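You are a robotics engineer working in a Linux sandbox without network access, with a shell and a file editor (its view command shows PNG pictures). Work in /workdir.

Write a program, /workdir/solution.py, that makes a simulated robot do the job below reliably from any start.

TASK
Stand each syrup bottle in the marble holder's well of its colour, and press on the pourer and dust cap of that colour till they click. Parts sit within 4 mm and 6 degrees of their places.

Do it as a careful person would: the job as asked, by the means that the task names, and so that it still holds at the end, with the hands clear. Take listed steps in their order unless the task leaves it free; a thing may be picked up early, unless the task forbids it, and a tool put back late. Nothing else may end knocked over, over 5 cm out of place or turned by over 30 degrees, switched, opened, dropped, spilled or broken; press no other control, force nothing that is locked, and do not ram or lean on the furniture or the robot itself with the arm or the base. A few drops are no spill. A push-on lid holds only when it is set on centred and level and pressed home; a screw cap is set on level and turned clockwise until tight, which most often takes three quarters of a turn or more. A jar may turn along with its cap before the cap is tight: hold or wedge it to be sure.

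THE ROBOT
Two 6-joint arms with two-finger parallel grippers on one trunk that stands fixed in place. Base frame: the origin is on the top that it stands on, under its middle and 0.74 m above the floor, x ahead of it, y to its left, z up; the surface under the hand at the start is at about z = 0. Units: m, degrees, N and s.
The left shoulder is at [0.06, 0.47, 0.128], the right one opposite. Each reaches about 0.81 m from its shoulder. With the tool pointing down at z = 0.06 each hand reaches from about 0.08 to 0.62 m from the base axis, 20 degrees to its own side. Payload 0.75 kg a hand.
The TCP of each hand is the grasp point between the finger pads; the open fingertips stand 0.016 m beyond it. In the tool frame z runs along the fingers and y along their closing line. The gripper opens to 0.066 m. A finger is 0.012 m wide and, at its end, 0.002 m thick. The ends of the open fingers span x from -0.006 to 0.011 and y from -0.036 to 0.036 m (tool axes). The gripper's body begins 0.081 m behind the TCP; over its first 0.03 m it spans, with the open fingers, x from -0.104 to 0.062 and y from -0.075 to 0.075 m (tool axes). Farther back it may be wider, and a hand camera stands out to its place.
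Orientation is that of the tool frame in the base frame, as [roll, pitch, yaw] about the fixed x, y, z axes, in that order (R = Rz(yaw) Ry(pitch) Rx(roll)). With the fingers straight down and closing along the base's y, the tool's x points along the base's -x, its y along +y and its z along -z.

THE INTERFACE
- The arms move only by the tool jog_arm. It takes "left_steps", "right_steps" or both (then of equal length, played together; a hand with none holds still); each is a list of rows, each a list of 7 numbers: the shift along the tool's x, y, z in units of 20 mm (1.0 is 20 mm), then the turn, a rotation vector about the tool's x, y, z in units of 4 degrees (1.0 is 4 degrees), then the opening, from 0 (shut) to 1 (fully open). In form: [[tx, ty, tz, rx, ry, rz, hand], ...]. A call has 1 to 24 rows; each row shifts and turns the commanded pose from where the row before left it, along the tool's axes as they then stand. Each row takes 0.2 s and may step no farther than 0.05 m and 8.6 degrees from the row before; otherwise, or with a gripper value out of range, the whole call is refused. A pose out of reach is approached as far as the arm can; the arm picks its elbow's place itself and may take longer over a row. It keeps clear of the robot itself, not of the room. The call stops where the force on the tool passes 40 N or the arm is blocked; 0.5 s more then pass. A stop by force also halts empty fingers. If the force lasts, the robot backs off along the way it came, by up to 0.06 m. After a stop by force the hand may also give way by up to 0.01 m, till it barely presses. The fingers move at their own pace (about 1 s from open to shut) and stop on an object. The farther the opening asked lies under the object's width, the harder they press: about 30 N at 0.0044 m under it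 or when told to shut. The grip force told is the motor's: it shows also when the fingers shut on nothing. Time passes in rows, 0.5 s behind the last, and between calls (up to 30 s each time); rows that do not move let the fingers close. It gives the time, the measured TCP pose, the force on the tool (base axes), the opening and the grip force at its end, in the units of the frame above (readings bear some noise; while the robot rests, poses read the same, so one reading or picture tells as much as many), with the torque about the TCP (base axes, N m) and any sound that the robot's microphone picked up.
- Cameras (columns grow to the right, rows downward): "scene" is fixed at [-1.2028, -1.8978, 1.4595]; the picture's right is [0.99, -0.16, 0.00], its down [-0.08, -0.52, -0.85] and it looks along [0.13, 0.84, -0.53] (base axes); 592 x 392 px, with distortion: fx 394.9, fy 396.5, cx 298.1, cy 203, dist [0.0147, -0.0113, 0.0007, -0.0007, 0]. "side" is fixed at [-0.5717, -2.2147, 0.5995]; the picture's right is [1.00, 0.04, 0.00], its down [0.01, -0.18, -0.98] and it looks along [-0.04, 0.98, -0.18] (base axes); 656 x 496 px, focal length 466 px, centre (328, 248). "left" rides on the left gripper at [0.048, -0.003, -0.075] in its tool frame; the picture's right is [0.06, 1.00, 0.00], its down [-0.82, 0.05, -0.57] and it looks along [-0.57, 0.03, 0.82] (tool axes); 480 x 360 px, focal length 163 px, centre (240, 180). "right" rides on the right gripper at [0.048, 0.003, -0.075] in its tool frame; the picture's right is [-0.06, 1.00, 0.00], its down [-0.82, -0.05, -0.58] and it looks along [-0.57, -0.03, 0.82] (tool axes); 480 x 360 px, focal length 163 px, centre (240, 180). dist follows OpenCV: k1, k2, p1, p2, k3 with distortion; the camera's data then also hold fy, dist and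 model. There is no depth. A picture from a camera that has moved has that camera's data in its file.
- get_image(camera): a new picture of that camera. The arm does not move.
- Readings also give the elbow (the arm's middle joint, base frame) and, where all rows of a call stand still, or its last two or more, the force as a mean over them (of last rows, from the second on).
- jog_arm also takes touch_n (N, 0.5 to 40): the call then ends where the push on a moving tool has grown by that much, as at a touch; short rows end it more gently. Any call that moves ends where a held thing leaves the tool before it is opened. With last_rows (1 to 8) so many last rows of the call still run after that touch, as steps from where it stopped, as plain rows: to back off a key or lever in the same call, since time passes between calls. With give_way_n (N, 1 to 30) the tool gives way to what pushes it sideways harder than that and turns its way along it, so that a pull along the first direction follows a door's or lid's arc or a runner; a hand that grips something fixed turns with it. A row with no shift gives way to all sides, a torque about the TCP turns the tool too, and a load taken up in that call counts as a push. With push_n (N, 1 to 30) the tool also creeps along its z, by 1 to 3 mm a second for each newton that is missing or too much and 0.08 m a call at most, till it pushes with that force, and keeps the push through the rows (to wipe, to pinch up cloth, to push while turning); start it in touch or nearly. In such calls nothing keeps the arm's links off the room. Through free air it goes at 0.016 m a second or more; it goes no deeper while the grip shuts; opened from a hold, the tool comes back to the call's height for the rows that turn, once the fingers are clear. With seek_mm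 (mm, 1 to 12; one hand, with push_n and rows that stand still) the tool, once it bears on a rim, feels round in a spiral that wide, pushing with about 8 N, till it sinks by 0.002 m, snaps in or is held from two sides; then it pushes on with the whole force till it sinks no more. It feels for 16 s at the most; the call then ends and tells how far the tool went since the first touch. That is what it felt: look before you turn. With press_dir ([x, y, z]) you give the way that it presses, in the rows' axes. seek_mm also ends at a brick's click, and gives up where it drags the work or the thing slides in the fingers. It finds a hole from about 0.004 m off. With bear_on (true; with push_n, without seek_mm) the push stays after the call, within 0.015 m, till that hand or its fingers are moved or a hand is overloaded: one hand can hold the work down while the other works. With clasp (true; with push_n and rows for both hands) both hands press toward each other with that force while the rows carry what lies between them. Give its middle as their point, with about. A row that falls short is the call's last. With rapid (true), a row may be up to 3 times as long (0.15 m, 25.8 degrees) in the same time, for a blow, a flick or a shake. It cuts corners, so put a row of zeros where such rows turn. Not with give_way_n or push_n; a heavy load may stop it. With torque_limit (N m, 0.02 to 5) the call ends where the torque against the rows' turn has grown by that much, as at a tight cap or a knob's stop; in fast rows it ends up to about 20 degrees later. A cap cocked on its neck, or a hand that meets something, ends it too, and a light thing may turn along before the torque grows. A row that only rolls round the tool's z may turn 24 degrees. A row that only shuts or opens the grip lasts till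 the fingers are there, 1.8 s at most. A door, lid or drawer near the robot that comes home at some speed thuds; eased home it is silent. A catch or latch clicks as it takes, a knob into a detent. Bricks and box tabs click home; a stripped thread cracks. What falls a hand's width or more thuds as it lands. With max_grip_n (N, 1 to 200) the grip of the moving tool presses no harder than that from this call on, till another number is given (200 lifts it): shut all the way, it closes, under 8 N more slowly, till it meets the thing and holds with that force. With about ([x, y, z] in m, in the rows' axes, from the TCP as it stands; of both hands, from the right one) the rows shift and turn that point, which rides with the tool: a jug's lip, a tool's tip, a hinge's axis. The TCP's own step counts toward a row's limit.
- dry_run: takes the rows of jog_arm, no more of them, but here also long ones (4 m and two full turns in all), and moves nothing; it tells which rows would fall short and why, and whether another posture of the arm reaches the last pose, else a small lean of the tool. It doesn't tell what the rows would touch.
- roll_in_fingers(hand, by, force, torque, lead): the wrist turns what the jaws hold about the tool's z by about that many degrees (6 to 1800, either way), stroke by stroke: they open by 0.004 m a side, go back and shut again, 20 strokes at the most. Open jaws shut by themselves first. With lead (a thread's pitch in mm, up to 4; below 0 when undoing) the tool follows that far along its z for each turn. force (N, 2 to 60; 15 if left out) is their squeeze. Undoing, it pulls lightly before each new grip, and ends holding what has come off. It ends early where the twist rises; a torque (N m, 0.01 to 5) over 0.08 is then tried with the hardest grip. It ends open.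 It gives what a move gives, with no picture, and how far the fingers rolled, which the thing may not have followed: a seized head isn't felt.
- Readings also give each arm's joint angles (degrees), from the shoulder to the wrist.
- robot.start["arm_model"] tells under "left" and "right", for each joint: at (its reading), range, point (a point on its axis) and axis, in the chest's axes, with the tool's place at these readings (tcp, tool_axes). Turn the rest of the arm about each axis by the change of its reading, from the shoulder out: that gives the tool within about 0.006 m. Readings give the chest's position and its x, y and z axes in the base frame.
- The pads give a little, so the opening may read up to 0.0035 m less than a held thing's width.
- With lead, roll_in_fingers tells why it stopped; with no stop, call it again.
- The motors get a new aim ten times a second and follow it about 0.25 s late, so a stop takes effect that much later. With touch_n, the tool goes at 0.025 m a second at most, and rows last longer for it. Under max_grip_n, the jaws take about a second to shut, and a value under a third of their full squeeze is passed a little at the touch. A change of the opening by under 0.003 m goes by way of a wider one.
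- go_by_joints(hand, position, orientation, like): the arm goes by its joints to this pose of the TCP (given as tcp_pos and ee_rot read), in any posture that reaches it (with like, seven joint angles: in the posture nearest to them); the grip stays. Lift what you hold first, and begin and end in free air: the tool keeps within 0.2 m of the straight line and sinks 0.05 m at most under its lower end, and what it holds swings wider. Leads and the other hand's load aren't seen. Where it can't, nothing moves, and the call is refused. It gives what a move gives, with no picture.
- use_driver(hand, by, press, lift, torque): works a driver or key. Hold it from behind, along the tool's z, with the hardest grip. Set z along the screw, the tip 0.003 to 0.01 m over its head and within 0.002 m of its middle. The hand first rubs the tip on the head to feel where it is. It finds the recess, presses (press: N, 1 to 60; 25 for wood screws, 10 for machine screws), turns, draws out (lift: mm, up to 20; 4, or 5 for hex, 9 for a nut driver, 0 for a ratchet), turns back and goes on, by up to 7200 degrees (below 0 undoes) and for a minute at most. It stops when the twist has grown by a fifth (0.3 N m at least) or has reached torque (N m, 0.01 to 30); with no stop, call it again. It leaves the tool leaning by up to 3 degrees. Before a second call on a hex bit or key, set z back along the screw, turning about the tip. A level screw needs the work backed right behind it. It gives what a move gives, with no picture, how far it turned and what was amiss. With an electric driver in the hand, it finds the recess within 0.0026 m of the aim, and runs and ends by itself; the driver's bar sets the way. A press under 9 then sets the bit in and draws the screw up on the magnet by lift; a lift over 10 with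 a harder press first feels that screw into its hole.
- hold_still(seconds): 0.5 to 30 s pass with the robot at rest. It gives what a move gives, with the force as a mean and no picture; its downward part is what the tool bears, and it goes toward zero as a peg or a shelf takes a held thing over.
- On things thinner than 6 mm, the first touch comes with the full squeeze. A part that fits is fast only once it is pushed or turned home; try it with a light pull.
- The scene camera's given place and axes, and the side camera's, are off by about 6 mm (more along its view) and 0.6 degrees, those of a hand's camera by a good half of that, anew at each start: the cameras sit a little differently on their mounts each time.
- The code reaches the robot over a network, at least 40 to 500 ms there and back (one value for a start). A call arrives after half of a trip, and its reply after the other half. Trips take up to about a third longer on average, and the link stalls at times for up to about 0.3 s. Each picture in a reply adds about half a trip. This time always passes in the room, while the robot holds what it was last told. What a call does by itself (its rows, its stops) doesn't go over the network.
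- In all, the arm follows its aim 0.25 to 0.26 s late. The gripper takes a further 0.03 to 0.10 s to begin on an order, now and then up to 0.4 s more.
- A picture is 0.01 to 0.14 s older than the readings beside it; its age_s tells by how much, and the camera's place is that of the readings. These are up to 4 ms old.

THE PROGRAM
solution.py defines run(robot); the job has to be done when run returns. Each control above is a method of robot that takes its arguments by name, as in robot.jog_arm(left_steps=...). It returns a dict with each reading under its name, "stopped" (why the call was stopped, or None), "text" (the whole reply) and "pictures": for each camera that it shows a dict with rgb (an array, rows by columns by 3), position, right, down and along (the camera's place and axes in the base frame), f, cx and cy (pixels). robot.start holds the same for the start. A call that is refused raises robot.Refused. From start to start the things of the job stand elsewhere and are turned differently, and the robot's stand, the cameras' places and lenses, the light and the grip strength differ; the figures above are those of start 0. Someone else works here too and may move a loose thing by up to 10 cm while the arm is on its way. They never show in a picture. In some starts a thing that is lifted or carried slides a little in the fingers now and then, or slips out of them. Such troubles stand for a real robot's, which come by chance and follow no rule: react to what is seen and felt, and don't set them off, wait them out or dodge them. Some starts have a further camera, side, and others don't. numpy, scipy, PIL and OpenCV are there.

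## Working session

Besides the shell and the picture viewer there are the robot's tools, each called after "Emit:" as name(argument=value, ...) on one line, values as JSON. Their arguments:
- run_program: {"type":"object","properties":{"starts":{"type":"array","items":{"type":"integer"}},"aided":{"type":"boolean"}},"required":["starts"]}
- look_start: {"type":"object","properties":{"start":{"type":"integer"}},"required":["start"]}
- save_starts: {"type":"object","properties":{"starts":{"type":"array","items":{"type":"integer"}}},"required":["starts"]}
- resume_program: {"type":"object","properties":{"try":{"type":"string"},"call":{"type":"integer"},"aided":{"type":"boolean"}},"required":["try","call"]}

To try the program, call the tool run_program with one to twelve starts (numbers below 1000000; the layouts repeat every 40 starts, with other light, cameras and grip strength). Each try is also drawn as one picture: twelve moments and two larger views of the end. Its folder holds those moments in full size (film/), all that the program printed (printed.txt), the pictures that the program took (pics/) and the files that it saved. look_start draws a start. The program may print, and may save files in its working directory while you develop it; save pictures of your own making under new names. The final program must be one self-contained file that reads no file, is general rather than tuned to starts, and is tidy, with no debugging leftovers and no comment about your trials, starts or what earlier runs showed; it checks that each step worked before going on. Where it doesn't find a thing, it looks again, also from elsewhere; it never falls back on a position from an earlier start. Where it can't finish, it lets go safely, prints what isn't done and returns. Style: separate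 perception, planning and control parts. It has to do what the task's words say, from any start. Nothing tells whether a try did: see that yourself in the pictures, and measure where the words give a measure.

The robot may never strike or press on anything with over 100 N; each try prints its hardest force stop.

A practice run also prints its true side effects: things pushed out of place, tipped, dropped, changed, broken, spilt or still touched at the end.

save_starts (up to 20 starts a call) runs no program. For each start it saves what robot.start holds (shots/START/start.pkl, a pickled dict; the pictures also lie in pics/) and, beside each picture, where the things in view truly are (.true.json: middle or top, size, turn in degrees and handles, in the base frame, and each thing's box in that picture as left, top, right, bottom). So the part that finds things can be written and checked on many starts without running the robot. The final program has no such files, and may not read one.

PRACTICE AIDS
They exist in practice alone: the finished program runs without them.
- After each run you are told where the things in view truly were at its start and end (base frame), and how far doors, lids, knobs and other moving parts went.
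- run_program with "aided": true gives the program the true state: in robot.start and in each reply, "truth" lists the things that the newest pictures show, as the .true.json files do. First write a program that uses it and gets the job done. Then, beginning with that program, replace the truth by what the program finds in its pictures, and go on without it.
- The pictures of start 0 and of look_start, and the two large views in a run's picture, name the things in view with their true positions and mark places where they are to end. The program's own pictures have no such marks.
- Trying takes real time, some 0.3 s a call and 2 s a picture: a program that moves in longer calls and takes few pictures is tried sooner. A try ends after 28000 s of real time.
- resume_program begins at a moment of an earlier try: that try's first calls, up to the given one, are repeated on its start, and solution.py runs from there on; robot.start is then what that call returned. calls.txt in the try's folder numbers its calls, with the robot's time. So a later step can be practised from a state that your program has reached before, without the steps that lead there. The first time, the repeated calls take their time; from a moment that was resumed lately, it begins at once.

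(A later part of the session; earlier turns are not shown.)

```bash
cd /workdir && cat src/d_scene.py src/f_control.py
```

```text
# ---- the scene: where the holder, the furniture and the parts are ----

def box_distance(points, at, size):
    """Signed distances from a box that stands on the z = 0 of its pose."""
    beyond = abs(carry(inverse(at), points) - UP * size[2] / 2) - np.asarray(size) / 2
    return norm(np.maximum(beyond, 0)) + np.minimum(beyond.max(axis=-1), 0)


class TableMap:
    """What the pictures show at each spot of the table."""

    CELL, LOW, HIGH = 0.005, np.array([-0.2, -0.8]), np.array([0.85, 0.8])

    def __init__(self, pictures):
        x, y = np.meshgrid(*(np.arange(a, b, self.CELL) for a, b in zip(self.LOW, self.HIGH)), indexing="ij")
        self.spots = np.dstack([x, y, 0 * x])
        self.floor, self.raised = (self.shares(pictures, height) for height in (0, STAND_SIZE[2]))

    def shares(self, pictures, height):
        """The share of the views in which each spot at this height shows as wood, white or dark."""
        views = []
        for picture in pictures:
            camera = picture.camera
            seen = carry(inverse(camera), self.spots + UP * height)
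            pixels = picture.pixels(seen)
            clear = picture.sample(cv2.dilate(picture.hand(), np.ones((9, 9))), pixels, outside=1) == 0
            clear &= (seen[..., 2] > 0.02) & (norm(seen) < 2.5 * camera[2, 3])
            views.append(np.where(clear, picture.sample(picture.classes, pixels), 255))
        count = np.maximum((np.array(views) != 255).sum(axis=0), 1)
        return {name: (np.array(views) == CLASS[name]).sum(axis=0) / count for name in ("wood", "white", "dark")}

    def bare(self, margin):
        """The spots with nothing but table round them."""
        wood = (self.floor["wood"] > 0.4).astype(np.uint8)
        return self.spots[cv2.distanceTransform(wood, cv2.DIST_L2, 3) * self.CELL > margin]

    def rectangle(self, evidence, size, headings, open_back=False):
        """The pose at which a rectangle best covers the evidence while its border avoids it."""
        reach = int(norm(size[:2]) / 2 / self.CELL) + 6
        offsets = self.CELL * np.dstack(np.meshgrid(*[np.arange(-reach, reach + 1)] * 2, indexing="ij"))
        best = (0.35, None)
        for heading in headings:
            local = offsets @ turn(2, heading)[:2, :2]
            beyond = (abs(local) - size[:2] / 2).max(axis=-1)
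            kernel = np.clip(-beyond / self.CELL * 2, -1, 1) * (beyond < 0.015) * np.where(beyond > -0.015, 1, 0.4)
            kernel *= local[..., 1] < 0 if open_back else 1
            score = cv2.filter2D(evidence.astype(np.float32), -1, kernel / abs(kernel).sum(),
                                 borderType=cv2.BORDER_CONSTANT)
            if score.max() > best[0]:
                best = (score.max(), pose(self.spots.reshape(-1, 3)[score.argmax()], turn(2, heading)))
        return best[1]

    def stand(self):
        wood = np.maximum(self.floor["wood"], self.raised["wood"])
        evidence = np.clip(self.raised["dark"] - 3 * wood - 2 * self.raised["white"], -1, 1)
        return self.rectangle(evidence, STAND_SIZE, np.arange(0, 180, 2) * DEG)

    def leaflet(self):
        evidence = np.clip(np.minimum(2 * self.floor["white"], 1) - 3 * self.floor["wood"], -1, 1)
        return self.rectangle(evidence, LEAFLET_SIZE, np.arange(-130, -50, 1.5) * DEG, open_back=True)


class Scene:
    def __init__(self):
        self.holder = self.stand = self.leaflet = self.table = None
        self.parts = []
        for colour in COLOURS:
            base = None
            for shape in SHAPES:
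                base = Part(shape, colour, base)
                self.parts.append(base)

    def map_table(self, pictures):
        self.table = TableMap(pictures)
        stand, leaflet = self.table.stand(), self.table.leaflet()
        self.stand = self.stand if stand is None else stand
        self.leaflet = self.leaflet if leaflet is None else leaflet

    def place_holder(self, at):
        """Give the holder a new pose; the parts that are home go along."""
        self.holder = at
        for part in self.parts:
            if part.done:
                part.pose = self.home(part)

    def home(self, part):
        """The pose in which a part is to end."""
        if part.base is None:
            return pose(carry(self.holder, well_middle(part.colour)) - UP * WELL_DEPTH)
        return pose(part.base.pose[:3, 3] + UP * part.shape.seat)

    def blocks(self):
        """The poses and sizes of the things that parts may stand on."""
        return [(at, size) for at, size in ((self.holder, HOLDER_SIZE), (self.stand, STAND_SIZE)) if at is not None]

    def placed(self, but=()):
        return [part for part in self.parts if part.pose is not None and part not in but]

    def holder_mask(self, picture, holder):
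        """A mask of what hides the holder if it stands at a pose."""
        mask = picture.hand()
        for part in self.placed():
            if part.pose[2, 3] + part.shape.height > HOLDER_SIZE[2] + 0.005:
                picture.paint_shape(mask, part.shape, holder @ inverse(self.holder) @ part.pose if part.done else part.pose)
        return mask

    def view(self, picture, point, but=()):
        """A picture with its camera's pose and a mask of what may hide a point from it."""
        camera, mask = picture.camera, picture.hand()
        eye = camera[:3, 3]
        for part in self.placed(but):
            if norm(carry(part.pose, UP * part.shape.height / 2) - eye) < norm(point - eye):
                picture.paint_shape(mask, part.shape, part.pose)
        for at, size in self.blocks():
            if box_distance(np.linspace(eye, point, 60), at, size).min() < -0.003:
                picture.paint(mask, carry(inverse(camera) @ at, corners(size)))
        return picture, camera, mask

    def colour_view(self, picture, part):
        """A picture with its camera's pose and a mask of what else may show the part's colour."""
        camera, mask = picture.camera, picture.hand()
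        for other in self.placed(but=[part]):
            if other.colour == part.colour:
                picture.paint_shape(mask, other.shape, other.pose)
        x, y = np.diag([LABEL_SIZE[0] + 0.004, LABEL_SIZE[1] + 0.012, 0])[:2] / 2
        label = label_middle(part.colour) + np.array([x + y, x - y, y - x, -x - y])
        picture.paint(mask, carry(inverse(camera) @ self.holder, np.vstack([label, label[1::2] * [1, 1, 0]])))
        if self.leaflet is not None:
            u, v = np.meshgrid(np.linspace(-0.5, 0.5, 9), np.linspace(0.03, 1, 9))
            face = np.dstack([u * LEAFLET_SIZE[0], v * LEAFLET_SETBACK - LEAFLET_SIZE[1] / 2, v * LEAFLET_SIZE[2]])
            picture.paint(mask, carry(inverse(camera) @ self.leaflet, face.reshape(-1, 3)))
        return picture, camera, cv2.dilate(mask, np.ones((3, 3)))

    def supports(self, spot, play=0.012):
        """The heights at which a thing may rest at a spot."""
        heights = [0.0]
        for at, size in self.blocks():
            beyond = (abs(carry(inverse(at), spot)[:2]) - size[:2] / 2).max()
            if beyond < play:
                heights = [size[2]] + (heights if beyond > -play else [])
        return heights

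    def guesses(self, part, views):
        """The poses of a part that the patches of its colour suggest, the likeliest first."""
        shape, found = part.shape, []
        upright, lying = [np.eye(3)], list(level_axis(np.arange(0, 360, 36) * DEG))
        patches = [(view, pixels) for view in views for pixels in view[0].blobs(part.colour, 10, view[2])]
        for (view, pixels), height, attitudes in itertools.product(
                sorted(patches, key=lambda p: -len(p[1])), (0.0, STAND_SIZE[2], HOLDER_SIZE[2]), (upright, lying)):
            picture, camera, _ = view
            heart = picture.on_plane(pixels.mean(axis=0), height + (shape.radius if attitudes is lying else shape.heart[2]))
            area = len(pixels) * (carry(inverse(camera), heart)[2] / picture.focal) ** 2
            known = any(score > 0.55 and norm(heart - spot) < 0.004 and kind is attitudes for score, _, spot, kind in found)
            if (not known and height in self.supports(heart) and 0.7 < area / shape.radius ** 2 < 16
                    and (heart[:2] > TableMap.LOW).all() and (heart[:2] < TableMap.HIGH).all()):
                poses = [shape.about(heart, attitude) for attitude in attitudes]
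                found.append(max(((likeness(*view, part, at)[0], at, heart, attitudes) for at in poses), key=lambda g: g[0]))
        return [at for score, at, _, _ in sorted(found, key=lambda g: -g[0])[:16] if score > 0.3]

    def candidates(self, part, pictures):
        """Poses at which the pictures agree that a part may be: each with its score and best pictures."""
        views, found = [self.colour_view(picture, part) for picture in pictures], []
        for at in self.guesses(part, views):
            scores, weights = np.array([likeness(*view, part, at) for view in views]).T
            score = weights @ (scores - 0.35) * (0.85 if lies(at) else 1)
            if score > 0.12:
                found.append((score, at, [pictures[i] for i in np.argsort(-scores * weights)[:3] if weights[i] > 0]))
        return found

    def measure(self, part, pictures, guess, sideways=0.008, upward=0.003, reaches=(6, 4, 3, 2, 1.5)):
        """Fit a resting part to its edges in the pictures.

        A first picture leaves the distance open, so with several the fit begins all along its ray.
        """
        guess = part.shape.at_rest(guess)
        spread = np.r_[sideways, sideways, upward, np.array([0.7, 0.7, 20] if lies(guess) else [0.02] * 3) * DEG]
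        heart = carry(guess, part.shape.heart)
        views = [self.view(picture, heart, but=[part]) for picture in pictures]
        start = guess
        if len(views) > 1:
            ray = unit(heart - views[0][1][:3, 3])
            start = max((fit_outline(views, outline_of(part), guess, spread, (4, 2), shifted(guess, ray * step))
                         for step in np.arange(-4, 5) * upward), key=lambda fit: fit.matched).pose
            reaches = (2, 1.5)
        return fit_outline(views, outline_of(part), guess, spread, reaches, start)

    def measure_holder(self, pictures):
        views = [(picture, picture.camera, self.holder_mask(picture, self.holder)) for picture in pictures]
        return fit_outline(views, lambda eye: HOLDER_OUTLINE, self.holder, [0.004] * 3 + [0.7 * DEG] * 3, (4, 3, 2, 1.5))

    def shows_home(self, part, pictures):
        """Whether the nearest of the pictures show a part in its place."""
        if part.base is not None and part.base.pose is None:
            return False
        home = self.home(part)
        nearest = sorted(pictures, key=lambda picture: norm((picture.camera - home)[:3, 3]))[:4]
        fits = [self.measure(part, [picture], home, 0.003, 0.002) for picture in nearest]
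        matched = sum(fit.matched for fit in fits if norm((fit.pose - home)[:3, 3]) < 0.008)
        return matched > max(15, 0.45 * sum(fit.expected for fit in fits))

    def confirms(self, part, pictures):
        """Whether the pictures leave no doubt that a part is where it was last seen."""
        if part.pose is None:
            return False
        scores, weights = np.array([likeness(*self.colour_view(p, part), part, part.pose) for p in pictures]).T
        return weights @ (scores - 0.35) >= 0

    def recognise(self, part, picture):
        """The pose of a part in a near picture: about where it was last seen, or else anywhere; or None."""
        shape, view = part.shape, self.colour_view(picture, part)
        heart = carry(part.pose, shape.heart)
        spots = [heart] + [picture.on_plane(pixels.mean(axis=0), heart[2]) for pixels in picture.blobs(part.colour, 10, view[2])]

        def rated(guesses):
            guesses += [shape.about(carry(at, shape.heart), turn(2, np.pi) @ at[:3, :3]) for at in guesses if lies(at)]
            for fit in (self.measure(part, [picture], at) for at in guesses):
                score, weight = likeness(*view, part, fit.pose, 0.001)
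                if fit.matched > 12 and (weight < 0.5 and norm(carry(fit.pose, shape.heart) - heart) < 0.008
                                         or score > (0.15 if shape is BOTTLE else 0.5)):
                    yield fit.matched / (fit.expected + 10), fit.pose

        found = list(rated([shifted(part.pose, spot - heart) for spot in spots if norm(spot - heart) < 0.02]))
        if all(quality < 0.64 for quality, _ in found):
            found += [(quality - 0.08, at) for quality, at in rated(self.guesses(part, [view]))]
        return max([(0.47, None)] + found, key=lambda rating: rating[0])[1]

    def find(self, parts, pictures):
        """Give poses to as many of the parts as the pictures show, each patch to one part only."""
        for part in parts:
            part.pose = None
        for part in parts:
            if (part.base is None or part.base.done) and self.shows_home(part, pictures):
                part.pose = self.home(part)
        for colour in COLOURS:
            rivals = [part for part in parts if part.colour == colour and part.pose is None]

            def worth(choice):
                hearts = [carry(c[1], part.shape.heart) for part, c in zip(rivals, choice) if c]
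                clash = any(norm((a - b)[:2]) < 0.025 for a, b in itertools.combinations(hearts, 2))
                return -1 if clash else sum(np.sqrt(c[0]) for c in choice if c)

            options = [self.candidates(part, pictures) + [None] for part in rivals]
            for part, choice in zip(rivals, max(itertools.product(*options), key=worth)):
                if choice:
                    fit = self.measure(part, choice[2], choice[1], upward=0.002, reaches=(3, 2, 1.5))
                    part.pose = fit.pose if fit.quality > 0.45 else choice[1]


# ======================================================================================
# CONTROL: bringing a soft arm with friction in its joints to where it is wanted
# ======================================================================================

FRICTION = np.array([0.28, 0.6, 0.64, 0.25, 0.23, 0.46]) * DEG  # how far each joint trails its aim
ARM_WEIGHTS = (5.7, 5.7, 1.0)                                   # newtons at the elbow, the wrist and the tool
EASE_IN = (1, 0.7, 0.45, 0.27, 0.15, 0.07, 0.02, 0)             # the share of the way left, row by row


class Mishap(Exception):
    """A step did not go as planned."""


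class Arm:
    """One arm. `q` holds its joint readings and `aim` the joint angles that it was last told."""

    def __init__(self, robot, rig, side):
        self.robot, self.rig, self.side, self.model = robot, rig, side, rig.arms[side]
        self.part = self.grip = None     # the part in the fingers and its pose in the tool frame
        self.opening = FULL_OPENING      # as asked for
        self.way = np.zeros(6)           # which way each joint last turned
        self.trim = np.zeros(6)          # what the model of sag and friction leaves out just here
        self.sounds = []
        self.read(robot.start)
        self.aim = None

    def read(self, reply):
        attitude = Rotation.from_euler("xyz", reply[f"{self.side}_ee_rot"], degrees=True).as_matrix()
        self.q = self.model.joints(pose(reply[f"{self.side}_tcp_pos"], attitude))
        self.angles, self.width = reply[f"{self.side}_joint angles"], reply[f"{self.side}_grip_width"]
        if reply.get("heard"):
            self.sounds.append(str(reply["heard"]))

    @property
    def tool(self):
        return self.rig.tool(self.side, self.q)

    @property
    def held(self):
        return self.part and (self.part.shape, self.grip)

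    @property
    def clicked(self):
        return any("snap" in sound or "click" in sound for sound in self.sounds)

    def look(self):
        picture = self.rig.picture(self.side, self.robot.get_image(camera=self.side)["pictures"][self.side], self.width)
        picture.held = self.held
        return picture

    def aims(self, q, force=0.0):
        """What to tell the joints so that they come to q while the tool bears down with a force."""
        elbow, wrist, tool = lever(self.model, q)
        load = self.part.shape.weight if self.part else 0.0
        torque = ARM_WEIGHTS[0] * elbow + ARM_WEIGHTS[1] * wrist + (ARM_WEIGHTS[2] + load - force) * tool
        return q + COMPLIANCE * torque + self.way * FRICTION + self.trim

    def take_up(self):
        """If the aim is not known, tell the arm to stay where it is, so that it is known again."""
        if self.aim is not None:
            return
        self.way, self.trim = np.zeros(6), np.zeros(6)
        self.aim = self.aims(self.q)
        tool = self.model.tool(self.aim)
        try:
            self.read(self.robot.go_by_joints(
                hand=self.side, position=tool[:3, 3].tolist(), like=list(self.angles),
                orientation=Rotation.from_matrix(tool[:3, :3]).as_euler("xyz", degrees=True).tolist()))
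        except self.robot.Refused:
            self.aim = self.q

    def send(self, aims):
        """Play one row for each aim."""
        tools = self.model.tool(np.vstack([self.aim, aims]))
        steps = [inverse(a) @ b for a, b in zip(tools, tools[1:])]
        rows = [[*(step[:3, 3] / 0.02).tolist(), *(rotation_vector(step[:3, :3]) / (4 * DEG)).tolist(),
                 self.opening / FULL_OPENING] for step in steps]
        for first in range(0, len(rows), 24):
            try:
                reply = self.robot.jog_arm(**{f"{self.side}_steps": rows[first:first + 24]})
            except self.robot.Refused as refusal:
                self.aim = None
                raise Mishap(f"a move of the {self.side} arm was refused ({refusal})") from refusal
            self.read(reply)
            if reply["stopped"]:
                self.aim = self.q if "now the measured one" in reply["stopped"] else None
                raise Mishap(f"the {self.side} arm {reply['stopped']}")
        self.aim = aims[-1]

    def paced(self, aims, stride):
        """Evenly spaced aims along a path from the present aim, eased at both ends."""
        aims = np.vstack([self.aim, aims])
        if np.isnan(aims).any():
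            raise Mishap(f"the {self.side} arm cannot reach that far")
        if len(aims) < 9:
            aims = np.vstack([np.linspace(a, b, 9)[:-1] for a, b in zip(aims, aims[1:])] + [aims[-1]])
        tools = self.model.tool(aims)
        steps = np.array([difference(b, a) for a, b in zip(tools, tools[1:])])
        effort = np.max([norm(steps[:, :3]) / stride, norm(steps[:, 3:]) / (7 * DEG),
                         abs(np.diff(aims, axis=0)).max(axis=1) / (6 * DEG)], axis=0)
        effort = np.r_[0, np.cumsum(effort + 1e-9)]
        pace = np.r_[0.5, np.ones(max(0, int(np.ceil(effort[-1] - 1)))), 0.5]
        marks = np.cumsum(pace) / pace.sum() * effort[-1]
        return np.array([np.interp(marks, effort, joint) for joint in aims.T]).T

    def follow(self, leg):
        """Go along a path of joint readings through free air."""
        self.take_up()
        turned = leg[-1] - leg[max(0, len(leg) - 4)]
        self.way, self.trim = np.clip(turned / (0.2 * DEG), -1, 1), np.zeros(6)
        self.send(self.paced(self.aims(leg[1:]), 0.02 if self.part else 0.035))
        miss = difference(self.model.tool(self.q), self.model.tool(leg[-1]))
        if norm(miss[:3]) > 0.025 or norm(miss[3:]) > 7 * DEG:
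            self.aim = None
            raise Mishap(f"the {self.side} arm fell short")

    def glide(self, tool, force=0.0, stride=0.008):
        """Go on to a nearby pose, keeping the trim."""
        self.take_up()
        goal = self.rig.joints(self.side, tool)
        if self.model.slack(goal) < -8 * DEG:
            raise Mishap(f"the {self.side} arm cannot reach that far")
        if not force:
            turned = self.rig.joints(self.side, shifted(tool, 0.03 * UP * np.sign(tool[2, 3] - self.tool[2, 3]))) - goal
            self.way = np.where(abs(turned) > 0.1 * DEG, np.sign(turned), self.way)
        here = pose(np.r_[tool[:2, 3], self.tool[2, 3]], tool[:3, :3])
        path = self.rig.joints(self.side, shifted(here, np.outer([0.25, 0.5, 0.75, 1], (tool - here)[:3, 3])))
        aims = self.paced(self.aims(path, force), stride)
        self.send(np.vstack([aims, aims[-1]]))

    def settle(self, tool, tolerance=0.0007):
        """Come to rest at a pose from above, each joint turning the way that it will turn farther down.

        Friction then holds every joint back by the same amount each time, which the trim makes up for.
        """
        goal = self.rig.joints(self.side, tool)
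        onward = self.rig.joints(self.side, shifted(tool, -0.025 * UP)) - goal
        if not self.model.slack(goal) > -8 * DEG or np.isnan(onward).any():
            raise Mishap(f"the {self.side} arm cannot reach that far")
        self.take_up()
        self.way = np.where(abs(onward) > 0.1 * DEG, np.sign(onward), 1.0)
        back = -self.way * np.maximum(abs(onward), 2 * FRICTION + 0.5 * DEG)
        for gain in (1.0, 0.6, 0.5, 0.4, 0.4, 0.4):
            aim = self.aims(goal)
            self.send(np.vstack([self.paced([aim + back], 0.02), aim + np.outer(EASE_IN, back)]))
            miss = difference(self.tool, tool)
            if norm(miss[:2]) < tolerance and abs(miss[2]) < 0.003 and norm(miss[3:]) < 0.5 * DEG:
                return
            self.trim = self.trim + gain * np.clip(goal - self.q, -2 * DEG, 2 * DEG)
        if norm(miss[:2]) > 0.004 or abs(miss[2]) > 0.008:
            raise Mishap(f"the {self.side} arm does not come to its place")

    def lower(self, tool, force):
        """Go straight down toward a pose without pressing much harder than a force. Gives the height left."""
        give = force * (COMPLIANCE * lever(self.model, self.q)[2] ** 2).sum()
        while True:
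            left = self.tool[2, 3] - tool[2, 3]
            self.glide(shifted(tool, UP * max(0.0, left - give)), stride=0.004)
            if left < give or self.tool[2, 3] - tool[2, 3] > left - 0.3 * give:
                return self.tool[2, 3] - tool[2, 3]

    def bear(self, tool, force):
        """Bear straight down, over a pose, on whatever stops the tool. Gives the height left."""
        goal = self.rig.joints(self.side, shifted(tool, UP * (self.tool[2, 3] - tool[2, 3])))
        aims = self.paced([self.aims(goal, force)], 0.006)
        self.send(np.vstack([aims, aims[-1]]))
        return self.tool[2, 3] - tool[2, 3]

    def set_fingers(self, opening):
        self.take_up()
        self.opening = float(np.clip(opening, 0, FULL_OPENING))
        self.send([self.aim])

    def let_go(self, opening):
        """Take the load off the fingers, then open them."""
        if self.aim is not None:
            self.part, self.way = None, np.zeros(6)
            self.send(self.paced([self.aims(self.q)], 0.01))
        self.part = None
        self.set_fingers(opening)

    def rise(self, height):
        """Go straight up, as far as the arm can."""
        tools = shifted(self.tool, np.linspace(0, height, 13)[:, None] * UP)
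        slack = self.model.slack(self.rig.joints(self.side, tools))
        steps = np.cumprod(slack > max(min(slack[0], 0) - 2 * DEG, -8 * DEG)).sum()
        if steps > 1:
            self.glide(tools[steps - 1], stride=0.012)
```

```bash
cd /workdir && cat src/e_plan.py
```

```text
# ======================================================================================
# PLANNING: which arm takes a part, how it holds it, and the way there
# ======================================================================================

PAD = np.array([0.003, 0.0, 0.009])  # where the pads bear, in the tool frame
FINGER_ROOM = 0.026                  # how much wider than a part the fingers open,
TIGHT_ROOM = 0.011                   # and how much where it is hemmed in
HOVER = 0.032                        # how far over its goal the hand steadies itself
COMPLIANCE = 1 / np.array([55.0, 200.0, 180.0, 13.0, 38.0, 10.0])  # of each joint, in radians per N m
TILTS = np.array([-135, -120, -105, -90, -72, -55, -45, -35, -10, 0, 10, 18, 26, 34, 42, 50, 58, 74, 90, 105, 120, 135]) * DEG
YAWS = np.arange(0, 360, 12) * DEG
ROLLS = np.array([0, 10, -10, 20, -20, 180, 190, 170, 200, 160]) * DEG  # about the axis of a part that lies


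def surface(low, high, spacing):
    """Points on the faces of a box."""
    points = np.array(list(itertools.product(*(np.linspace(a, b, max(2, round((b - a) / spacing) + 1))
                                               for a, b in zip(low, high)))))
    return points[((points == low) | (points == high)).any(axis=1)]


FINGER = np.vstack([np.linspace(a, b, 8) for a, b in (
    ([0.009, 0.001, 0.016], [0.022, 0.024, -0.04]), ([-0.002, 0.001, 0.016], [-0.022, 0.024, -0.045]),
    ([0.009, 0.0, 0.016], [0.02, 0.002, -0.04]), ([-0.002, 0.0, 0.016], [-0.021, 0.004, -0.045]))]
    + [surface([-0.022, 0.004, -0.075], [0.028, 0.028, -0.052], 0.024)])
PALM = np.vstack([surface([-0.025, -0.075, -0.12], [0.025, 0.075, -0.081], 0.019),
                  surface([-0.104, -0.023, -0.14], [-0.04, 0.023, -0.081], 0.021),
                  surface([0.04, -0.023, -0.125], [0.064, 0.023, -0.073], 0.021)])
LIMB_RADIUS = 0.045


def limb_points(arm, q):
    """Points along the middle of the hand, the forearm and the upper arm."""
    elbow, wrist, _, tool = arm.links(q)
    return np.stack([a + share * (b - a) for a, b, shares in (
        (wrist, tool[..., :3, 3], (0, 0.15, 0.3)), (wrist, elbow, np.arange(1, 9) / 8),
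        (elbow, arm.shoulder, (0.15, 0.3, 0.45))) for share in shares], axis=-2)


def grip_poses(shape):
    """For each tilt in the hand: the tool's pose in the frame of a part that it holds."""
    matrix = turn(1, np.pi - TILTS)
    return pose(UP * shape.hold - matrix @ PAD, matrix)


def spins(at):
    """The poses, turned about its axis, in which a resting part may be gripped across their y."""
    if lies(at):
        return rolled(at, np.cross(UP, at[:3, 2])) @ pose([0, 0, 0], turn(2, ROLLS))
    return at @ pose([0, 0, 0], turn(2, YAWS))


def aligned(tool, grip, goal):
    """The pose nearest to `tool` at which a part, held at `grip`, has its foot and axis at a goal's."""
    axis = tool[:3, :3] @ grip[:3, 2]
    swing = np.cross(axis, goal[:3, 2])
    matrix = rotation(unit(swing) * np.arctan2(norm(swing), axis @ goal[:3, 2])) @ tool[:3, :3]
    return pose(goal[:3, 3] - matrix @ grip[:3, 3], matrix)


def lookout(tool):
    """The pose from which a goal is looked at before the hand goes down to it."""
    return shifted(tool, 0.066 * UP - 0.035 * tool[..., :3, 2])


def lever(arm, q):
    """How the heights of the elbow, the wrist and the tool change with each joint."""
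    elbow, wrist, _, tool = arm.links(np.asarray(q)[..., None, :] + 1e-5 * np.eye(7, 6, -1))
    return [(z[..., 1:] - z[..., :1]) / 1e-5 for z in (elbow[..., 2], wrist[..., 2], tool[..., 2, 3])]


class Obstacles:
    """Signed distances from everything that one arm must not touch."""

    def __init__(self, scene, rig, side, other_joints, but=(), standing_on=None):
        other = other_side(side)
        self.scene, self.floor = scene, 0.0
        self.boxes = scene.blocks()
        if standing_on is not None:  # the fingers have to come near what the part stands on
            self.floor = -0.01
            self.boxes = [(at, size - 0.01 * UP * (abs(size[2] - standing_on) < 0.008)) for at, size in self.boxes]
        self.drums = [(part.pose, solid[0][0], solid[-1][0], max(0.006, max(r for _, r in solid)))
                      for part in scene.placed(but) for solid in part.shape.solids]
        self.drums += [(np.eye(4), 0, 0.035, 0.056), (np.eye(4), 0, 0.085, 0.042),
                       (pose([0.01, 0, 0.04], turn(1, -12 * DEG)), 0, 0.9, 0.024)]  # the mast
        for arm in rig.arms.values():
            foot = pose(arm.shoulder * [1, 1, 0])
            self.drums += [(foot, 0, 0.025, 0.104), (foot, 0, 0.08, 0.075), (foot, 0, 0.16, 0.055)]
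        self.other = np.vstack([limb_points(rig.arms[other], other_joints),
                                carry(rig.tool(other, other_joints), PALM[::12] * [0.6, 0.6, 0.7])])

    def distance(self, points):
        flat = points.reshape(-1, 3)
        nearest = np.minimum(flat[:, 2] - self.floor, cKDTree(self.other).query(flat, distance_upper_bound=0.2)[0] - 0.07)
        for at, size in self.boxes:
            near = flat[:, 2] < size[2] + 0.06
            nearest[near] = np.minimum(nearest[near], box_distance(flat[near], at, size))
        if self.scene.leaflet is not None:
            face = unit([0, -LEAFLET_SIZE[2], LEAFLET_SETBACK])
            over_face = (carry(inverse(self.scene.leaflet), flat) + [0, LEAFLET_SIZE[1] / 2, 0]) @ face
            nearest = np.minimum(nearest, np.maximum(box_distance(flat, self.scene.leaflet, LEAFLET_SIZE), over_face) - 0.004)
        for at, low, high, radius in self.drums:
            reach = high + radius + 0.06
            near = (abs(flat[:, 0] - at[0, 3]) < reach) & (abs(flat[:, 1] - at[1, 3]) < reach) & (flat[:, 2] < at[2, 3] + reach)
            x, y, z = carry(inverse(at), flat[near]).T
            out, up = np.hypot(x, y) - radius, np.maximum(low - z, z - high)
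            inside = np.minimum(np.maximum(out, up), 0)
            nearest[near] = np.minimum(nearest[near], np.hypot(np.maximum(out, 0), np.maximum(up, 0)) + inside)
        return nearest.reshape(points.shape[:-1])


class Reach:
    """What one arm can do among the obstacles, with a given opening and load."""

    def __init__(self, rig, side, obstacles, opening, held=None):
        self.rig, self.side, self.arm, self.obstacles, self.held = rig, side, rig.arms[side], obstacles, held
        finger = FINGER + [0, opening / 2, 0]
        self.points = np.vstack([finger, finger * [1, -1, 1], PALM])
        if held:
            shape, grip = held
            self.points = np.vstack([self.points] + [carry(grip, rings(np.vstack([solid, np.mean(solid[:2], axis=0)]), 10))
                                                     for solid in shape.solids])

    def clearance(self, q):
        hand = self.obstacles.distance(carry(self.rig.tool(self.side, q), self.points)).min(axis=-1)
        return np.minimum(hand, self.obstacles.distance(limb_points(self.arm, q)).min(axis=-1) - LIMB_RADIUS)

    def costs(self, tools, pressing=False):
        """How awkward it is to go down to each tool pose; infinite where it cannot be done."""
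        stages = np.stack([tools, shifted(tools, HOVER * UP), shifted(tools, 0.055 * UP), lookout(tools)])
        q = self.rig.joints(self.side, stages)
        slack = self.arm.slack(q).min(axis=0)
        usable = (slack > 0) & (abs(q - q[0]).max(axis=(0, 2)) < 50 * DEG)
        cost, q = np.full(len(tools), np.inf), q[:, usable]
        if usable.any():
            room = self.clearance(q[[0, 1, 3]]).min(axis=0)
            arms = lever(self.arm, q[0])[2]
            bend = norm((COMPLIANCE * arms)[:, 3:]) * 10 / DEG
            cost[usable] = np.where(room < 0.002, np.inf, (
                (np.maximum(0.02 - room, 0) / 0.007) ** 2 + (np.maximum(14 - slack[usable] / DEG, 0) / 10) ** 2
                + (q[0, :, 3] / (90 * DEG)) ** 2 + (q[0, :, 5] / (140 * DEG)) ** 2
                + ((COMPLIANCE * arms ** 2).sum(axis=1) / 0.003) ** 2 + pressing * (bend / 3) ** 2))
        return cost

    def straight(self, start, tool):
        """Joint angles along the straight line from joint angles to a tool pose."""
        here = self.rig.tool(self.side, start)
        step = difference(tool, here)
        return self.rig.joints(self.side, np.array([nudged(here, share * step) for share in np.linspace(0, 1, 9)]))

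    def sweep(self, start, goal, level):
        """Joint angles from one posture to another, never lower than the line between their heights."""
        share = np.linspace(0, 1, 33)[:, None]
        q = start + share * (goal - start)
        if not level:
            return q
        tools = self.rig.tool(self.side, q)
        tools[:, 2, 3] = np.linspace(tools[0, 2, 3], tools[-1, 2, 3], len(q))
        if self.held and self.held[0] is BOTTLE:
            axes = tools[:, :3, :3] @ self.held[1][:3, 2]
            wanted = unit(axes[0] + share * (axes[-1] - axes[0]))
            tools[:, :3, :3] = Rotation.from_rotvec(np.cross(axes, wanted)).as_matrix() @ tools[:, :3, :3]
        return self.rig.joints(self.side, tools)

    def raised(self, q, height):
        """The way up from a posture to a height, drawing in where the arm is too short for it."""
        tool = self.rig.tool(self.side, q)
        inward = unit((self.arm.shoulder - tool[:3, 3]) * [1, 1, 0])
        for drawn in (0, 0.02, 0.05, 0.09):
            way = self.straight(q, shifted(tool, UP * (height - tool[2, 3]) + drawn * inward))
            if self.smooth(way) and self.arm.slack(way[-1]) > min(0, self.arm.slack(q)):
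                return way
        return None

    def smooth(self, way):
        """Whether the arm can follow the way; it may be near a limit where the way ends."""
        slack = self.arm.slack(way)
        return slack.min() > min(0, slack[0], slack[-1]) - 1 * DEG and slack.min() > -8 * DEG and (
            abs(np.diff(way, axis=0)).max() < 20 * DEG)

    def passable(self, legs, margin):
        if not all(leg is not None and self.smooth(leg) for leg in legs):
            return False
        way = np.vstack(legs)
        tools = self.rig.tool(self.side, way)
        if self.held and self.held[0] is BOTTLE:
            upright = (tools[:, 2, :3] @ self.held[1][:3, 2])
            if upright.min() < min(np.cos(15 * DEG), upright[0] - 0.02):
                return False
        room = self.clearance(way)
        ends = [room[i] - 0.003 + 0.25 * norm(tools[:, :3, 3] - tools[i, :3, 3]) for i in (0, -1)]
        return (room > np.minimum(margin, np.minimum(*ends))).all()

    def route(self, start, goal, margin=0.025):
        """The legs of the lowest clear way between two postures, or None."""
        low, high = sorted(self.rig.tool(self.side, np.array([start, goal]))[:, 2, 3])
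        for margin, height in itertools.product((margin, margin / 2), np.r_[0, np.arange(low + 0.03, 0.42, 0.03)]):
            up, down = (self.raised(q, height) if self.rig.tool(self.side, q)[2, 3] < height else np.array([q, q])
                        for q in (start, goal))
            for level in (True, False) if up is not None and down is not None else ():
                legs = [up, self.sweep(up[-1], down[-1], level), down[::-1]]
                if self.passable(legs, margin):
                    return [leg for leg in legs if abs(leg[-1] - leg[0]).max() > 1e-6]
        return None

    def detour(self, start, goal):
        """A route by way of a posture high over the table, or None."""
        tool = self.rig.tool(self.side, start)
        for radius, share, swivel in itertools.product((0.36, 0.46, 0.27), (0.5, 0.0, 1.0), (0, 0.7, -0.7)):
            bearing = start[0] + share * (goal[0] - start[0])
            heading = np.arctan2(-tool[0, 1], tool[1, 1])
            via = self.rig.joints(self.side, pose(
                self.arm.shoulder * [1, 1, 0] + turn(2, bearing) @ [radius, 0, 0.3], turn(2, bearing + swivel - heading) @ tool[:3, :3]))
            if self.arm.slack(via) > 5 * DEG and self.clearance(via) > 0.03:
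                first = self.route(start, via)
                second = first and self.route(via, goal)
                if second:
                    return first + second
        return None


@dataclass
class Move:
    """One arm's share in getting a part home: how it takes the part, and where it sets it."""
    part: Part
    side: str
    grasp: np.ndarray
    opening: float
    goal: np.ndarray  # a pose on the table, or None for the part's home
    cost: float


class Planner:
    RELAY_COST = 7.0

    def __init__(self, scene, rig):
        self.scene, self.rig = scene, rig
        self.rest = {side: self.overlook(side, 0, 0.25, 0.3) for side in SIDES}
        self.failures = []  # tool poses that went badly, to be shunned next time
        self.chance = np.random.default_rng(0)

    def reach(self, side, opening, held=None, but=(), standing_on=None):
        """What an arm can do while the other one rests."""
        obstacles = Obstacles(self.scene, self.rig, side, self.rest[other_side(side)], but, standing_on)
        return Reach(self.rig, side, obstacles, opening, held)

    def cheapest(self, side, part, at, grips, opening, pressing=False):
        """For each pose of the tool on a part: the best tool pose with the part resting at `at`, and its cost."""
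        support = carry(at, rings(np.vstack(part.shape.solids)))[:, 2].min()
        tools = (spins(at) @ grips[:, None]).reshape(-1, 4, 4)
        askew = abs(tools[:, 2, 1])
        tips = carry(tools, FINGER[[0, 8]])[..., 2].min(axis=1) - askew * opening / 2
        tools = shifted(tools, np.maximum(support + 0.003 - tips, 0)[:, None] * UP)
        but = [part] + ([part.base, part.base.base] if part.base and support > 0.08 else [])
        cost, usable = np.full(len(tools), np.inf), tools[:, 2, 2] < -np.cos(60 * DEG)
        if usable.any():
            cost[usable] = self.reach(side, opening, but=but, standing_on=support).costs(tools[usable], pressing)
        cost += (askew / 0.12) ** 2
        for failed_side, failed in self.failures:
            alike = (norm(tools[:, :3, 3] - failed[:3, 3]) < 0.03) & (norm((tools - failed)[:, :3, :3].reshape(-1, 9)) < 0.6)
            cost += 2.0 * alike * (failed_side == side)
        best = cost.reshape(len(grips), -1).argmin(axis=1) + np.arange(len(grips)) * (len(tools) // len(grips))
        return tools[best], cost[best]

    def grasps(self, side, part, at, opening):
        """For each tilt in the hand: the best tool pose to take a resting part with, and its cost."""
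        tools, cost = self.cheapest(side, part, at, grip_poses(part.shape), opening)
        slope = np.arccos(np.clip(-tools[:, 2, 2], -1, 1))
        return tools, np.where(lies(at) | (TILTS > -20 * DEG), cost + (slope / (45 * DEG)) ** 2, np.inf)

    def settings(self, side, part, grips, goal):
        """For each pose of the tool on a part: the best tool pose to set it at a goal or at home, and its cost."""
        return self.cheapest(side, part, self.scene.home(part) if goal is None else goal, grips,
                             part.shape.width + FINGER_ROOM, goal is None and part.shape is not BOTTLE)

    def homing(self, side, part):
        """For each tilt in the hand: the cost of putting a part home."""
        cost, usable = np.full(len(TILTS), np.inf), TILTS > -20 * DEG
        cost[usable] = self.settings(side, part, grip_poses(part.shape)[usable], None)[1]
        return cost + ((TILTS - 12 * DEG) / (28 * DEG)) ** 2

    def spots(self, part, near, side, taker):
        """Free spots on the table where one arm may stand a part for another to take it."""
        spots = self.scene.table.bare(0.035)
        spots = spots[(spots[:, 0] > 0.1) & (spots[:, 0] < 0.5)][::7]
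        obstacles = self.reach(side, 0, but=[part]).obstacles
        obstacles.floor = -1
        room = np.minimum(obstacles.distance(spots + 0.02 * UP), obstacles.distance(spots + 0.08 * UP))
        score = (np.maximum(0.085 - room, 0) / 0.03) ** 2 + sum(
            ((norm((spots - self.rig.arms[s].shoulder)[:, :2]) - 0.4) / 0.11) ** 2 for s in (side, taker))
        score += norm(spots - near)
        chosen = []
        for i in np.argsort(score):
            if len(chosen) < 3 and room[i] > 0.04 and all(norm(spots[i] - spot[:3, 3]) > 0.07 for spot in chosen):
                chosen.append(pose(spots[i]))
        return chosen

    def moves(self, part, opening):
        """The ways to move a resting part on: straight home, or to a place on the table that is better."""
        shape = part.shape
        grasps = {side: self.grasps(side, part, part.pose, opening) for side in SIDES}
        homing = {side: self.homing(side, part) for side in SIDES}

        def move(side, cost, goal):
            cost = grasps[side][1] + cost
            return Move(part, side, grasps[side][0][cost.argmin()], opening, goal, cost.min())

        def relay(goal, later):
            onward = (self.grasps(taker, part, goal, shape.width + FINGER_ROOM)[1] + later).min()
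            return move(giver, self.settings(giver, part, grip_poses(shape), goal)[1] + onward + self.RELAY_COST, goal)

        moves = [move(side, homing[side], None) for side in SIDES]
        taker = min(SIDES, key=lambda side: homing[side].min())
        for giver in SIDES:
            if grasps[giver][1].min() + homing[taker].min() + self.RELAY_COST < min(m.cost for m in moves):
                spots = self.spots(part, part.pose[:3, 3], giver, taker)
                moves += [relay(spot, homing[taker]) for spot in spots]
                if lies(part.pose):  # it may have to be turned before it can be stood up
                    later = np.minimum(homing[taker], np.where(abs(TILTS) < 60 * DEG, 2 * self.RELAY_COST, np.inf))
                    moves += [relay(shape.about(spot[:3, 3] + UP * shape.radius, attitude), later)
                              for spot in spots[:2] for attitude in level_axis(np.arange(0, 360, 45) * DEG)]
        return [m for m in moves if np.isfinite(m.cost)]

    def plan(self, part):
        """The best next move for a resting part, or None."""
        moves = self.moves(part, part.shape.width + FINGER_ROOM)
        if all(move.cost > 4 * self.RELAY_COST for move in moves):
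            moves += self.moves(part, part.shape.width + TIGHT_ROOM)
        return min(moves, key=lambda move: move.cost, default=None)

    def viewpoints(self, side, target, count, seen=(), heights=(0.2, 0.27)):
        """Postures, as unlike each other and those `seen` as may be, that have a target in clear view."""
        rng, arm = self.chance, self.rig.arms[side]
        bearing = np.arctan2(*(target - arm.shoulder)[1::-1])
        turns = turn(2, bearing + rng.uniform(-75, 75, 500) * DEG) @ turn(1, np.pi - rng.uniform(-10, 40, 500) * DEG)
        cameras = pose([0, 0, 0], turns) @ self.rig.mount(side)
        rays = np.einsum("nij,nj->ni", cameras[:, :3, :3], rng.uniform([-0.4, -0.75, 1], [0.4, -0.35, 1], (500, 3)))
        drop = rng.uniform(*heights, 500) + cameras[:, 2, 3] - target[2]
        q = self.rig.joints(side, pose(target - cameras[:, :3, 3] + rays * (drop / rays[:, 2])[:, None], turns))
        q = q[(arm.slack(q) > 6 * DEG) & (abs(q[:, 0]) < 130 * DEG)]
        q = q[self.reach(side, FULL_OPENING).clearance(q) > 0.04] if len(q) else q
        chosen = []
        while len(chosen) < min(count, len(q)):
            known = list(seen) + chosen
            chosen.append(q[norm(q[:, None] - known).min(axis=1).argmax() if known else norm(q[:, [3, 5]]).argmin()])
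        return chosen

    def overlook(self, side, inward, radius, height, tilt=0, swivel=0):
        """A posture over the table, by its bearing from the shoulder toward the other arm, in degrees."""
        way = -DEG if side == "left" else DEG
        place = self.rig.arms[side].shoulder * [1, 1, 0] + turn(2, way * inward) @ [radius, 0, height]
        return self.rig.joints(side, pose(place, turn(2, way * (inward + swivel)) @ turn(1, np.pi - tilt * DEG)))
```

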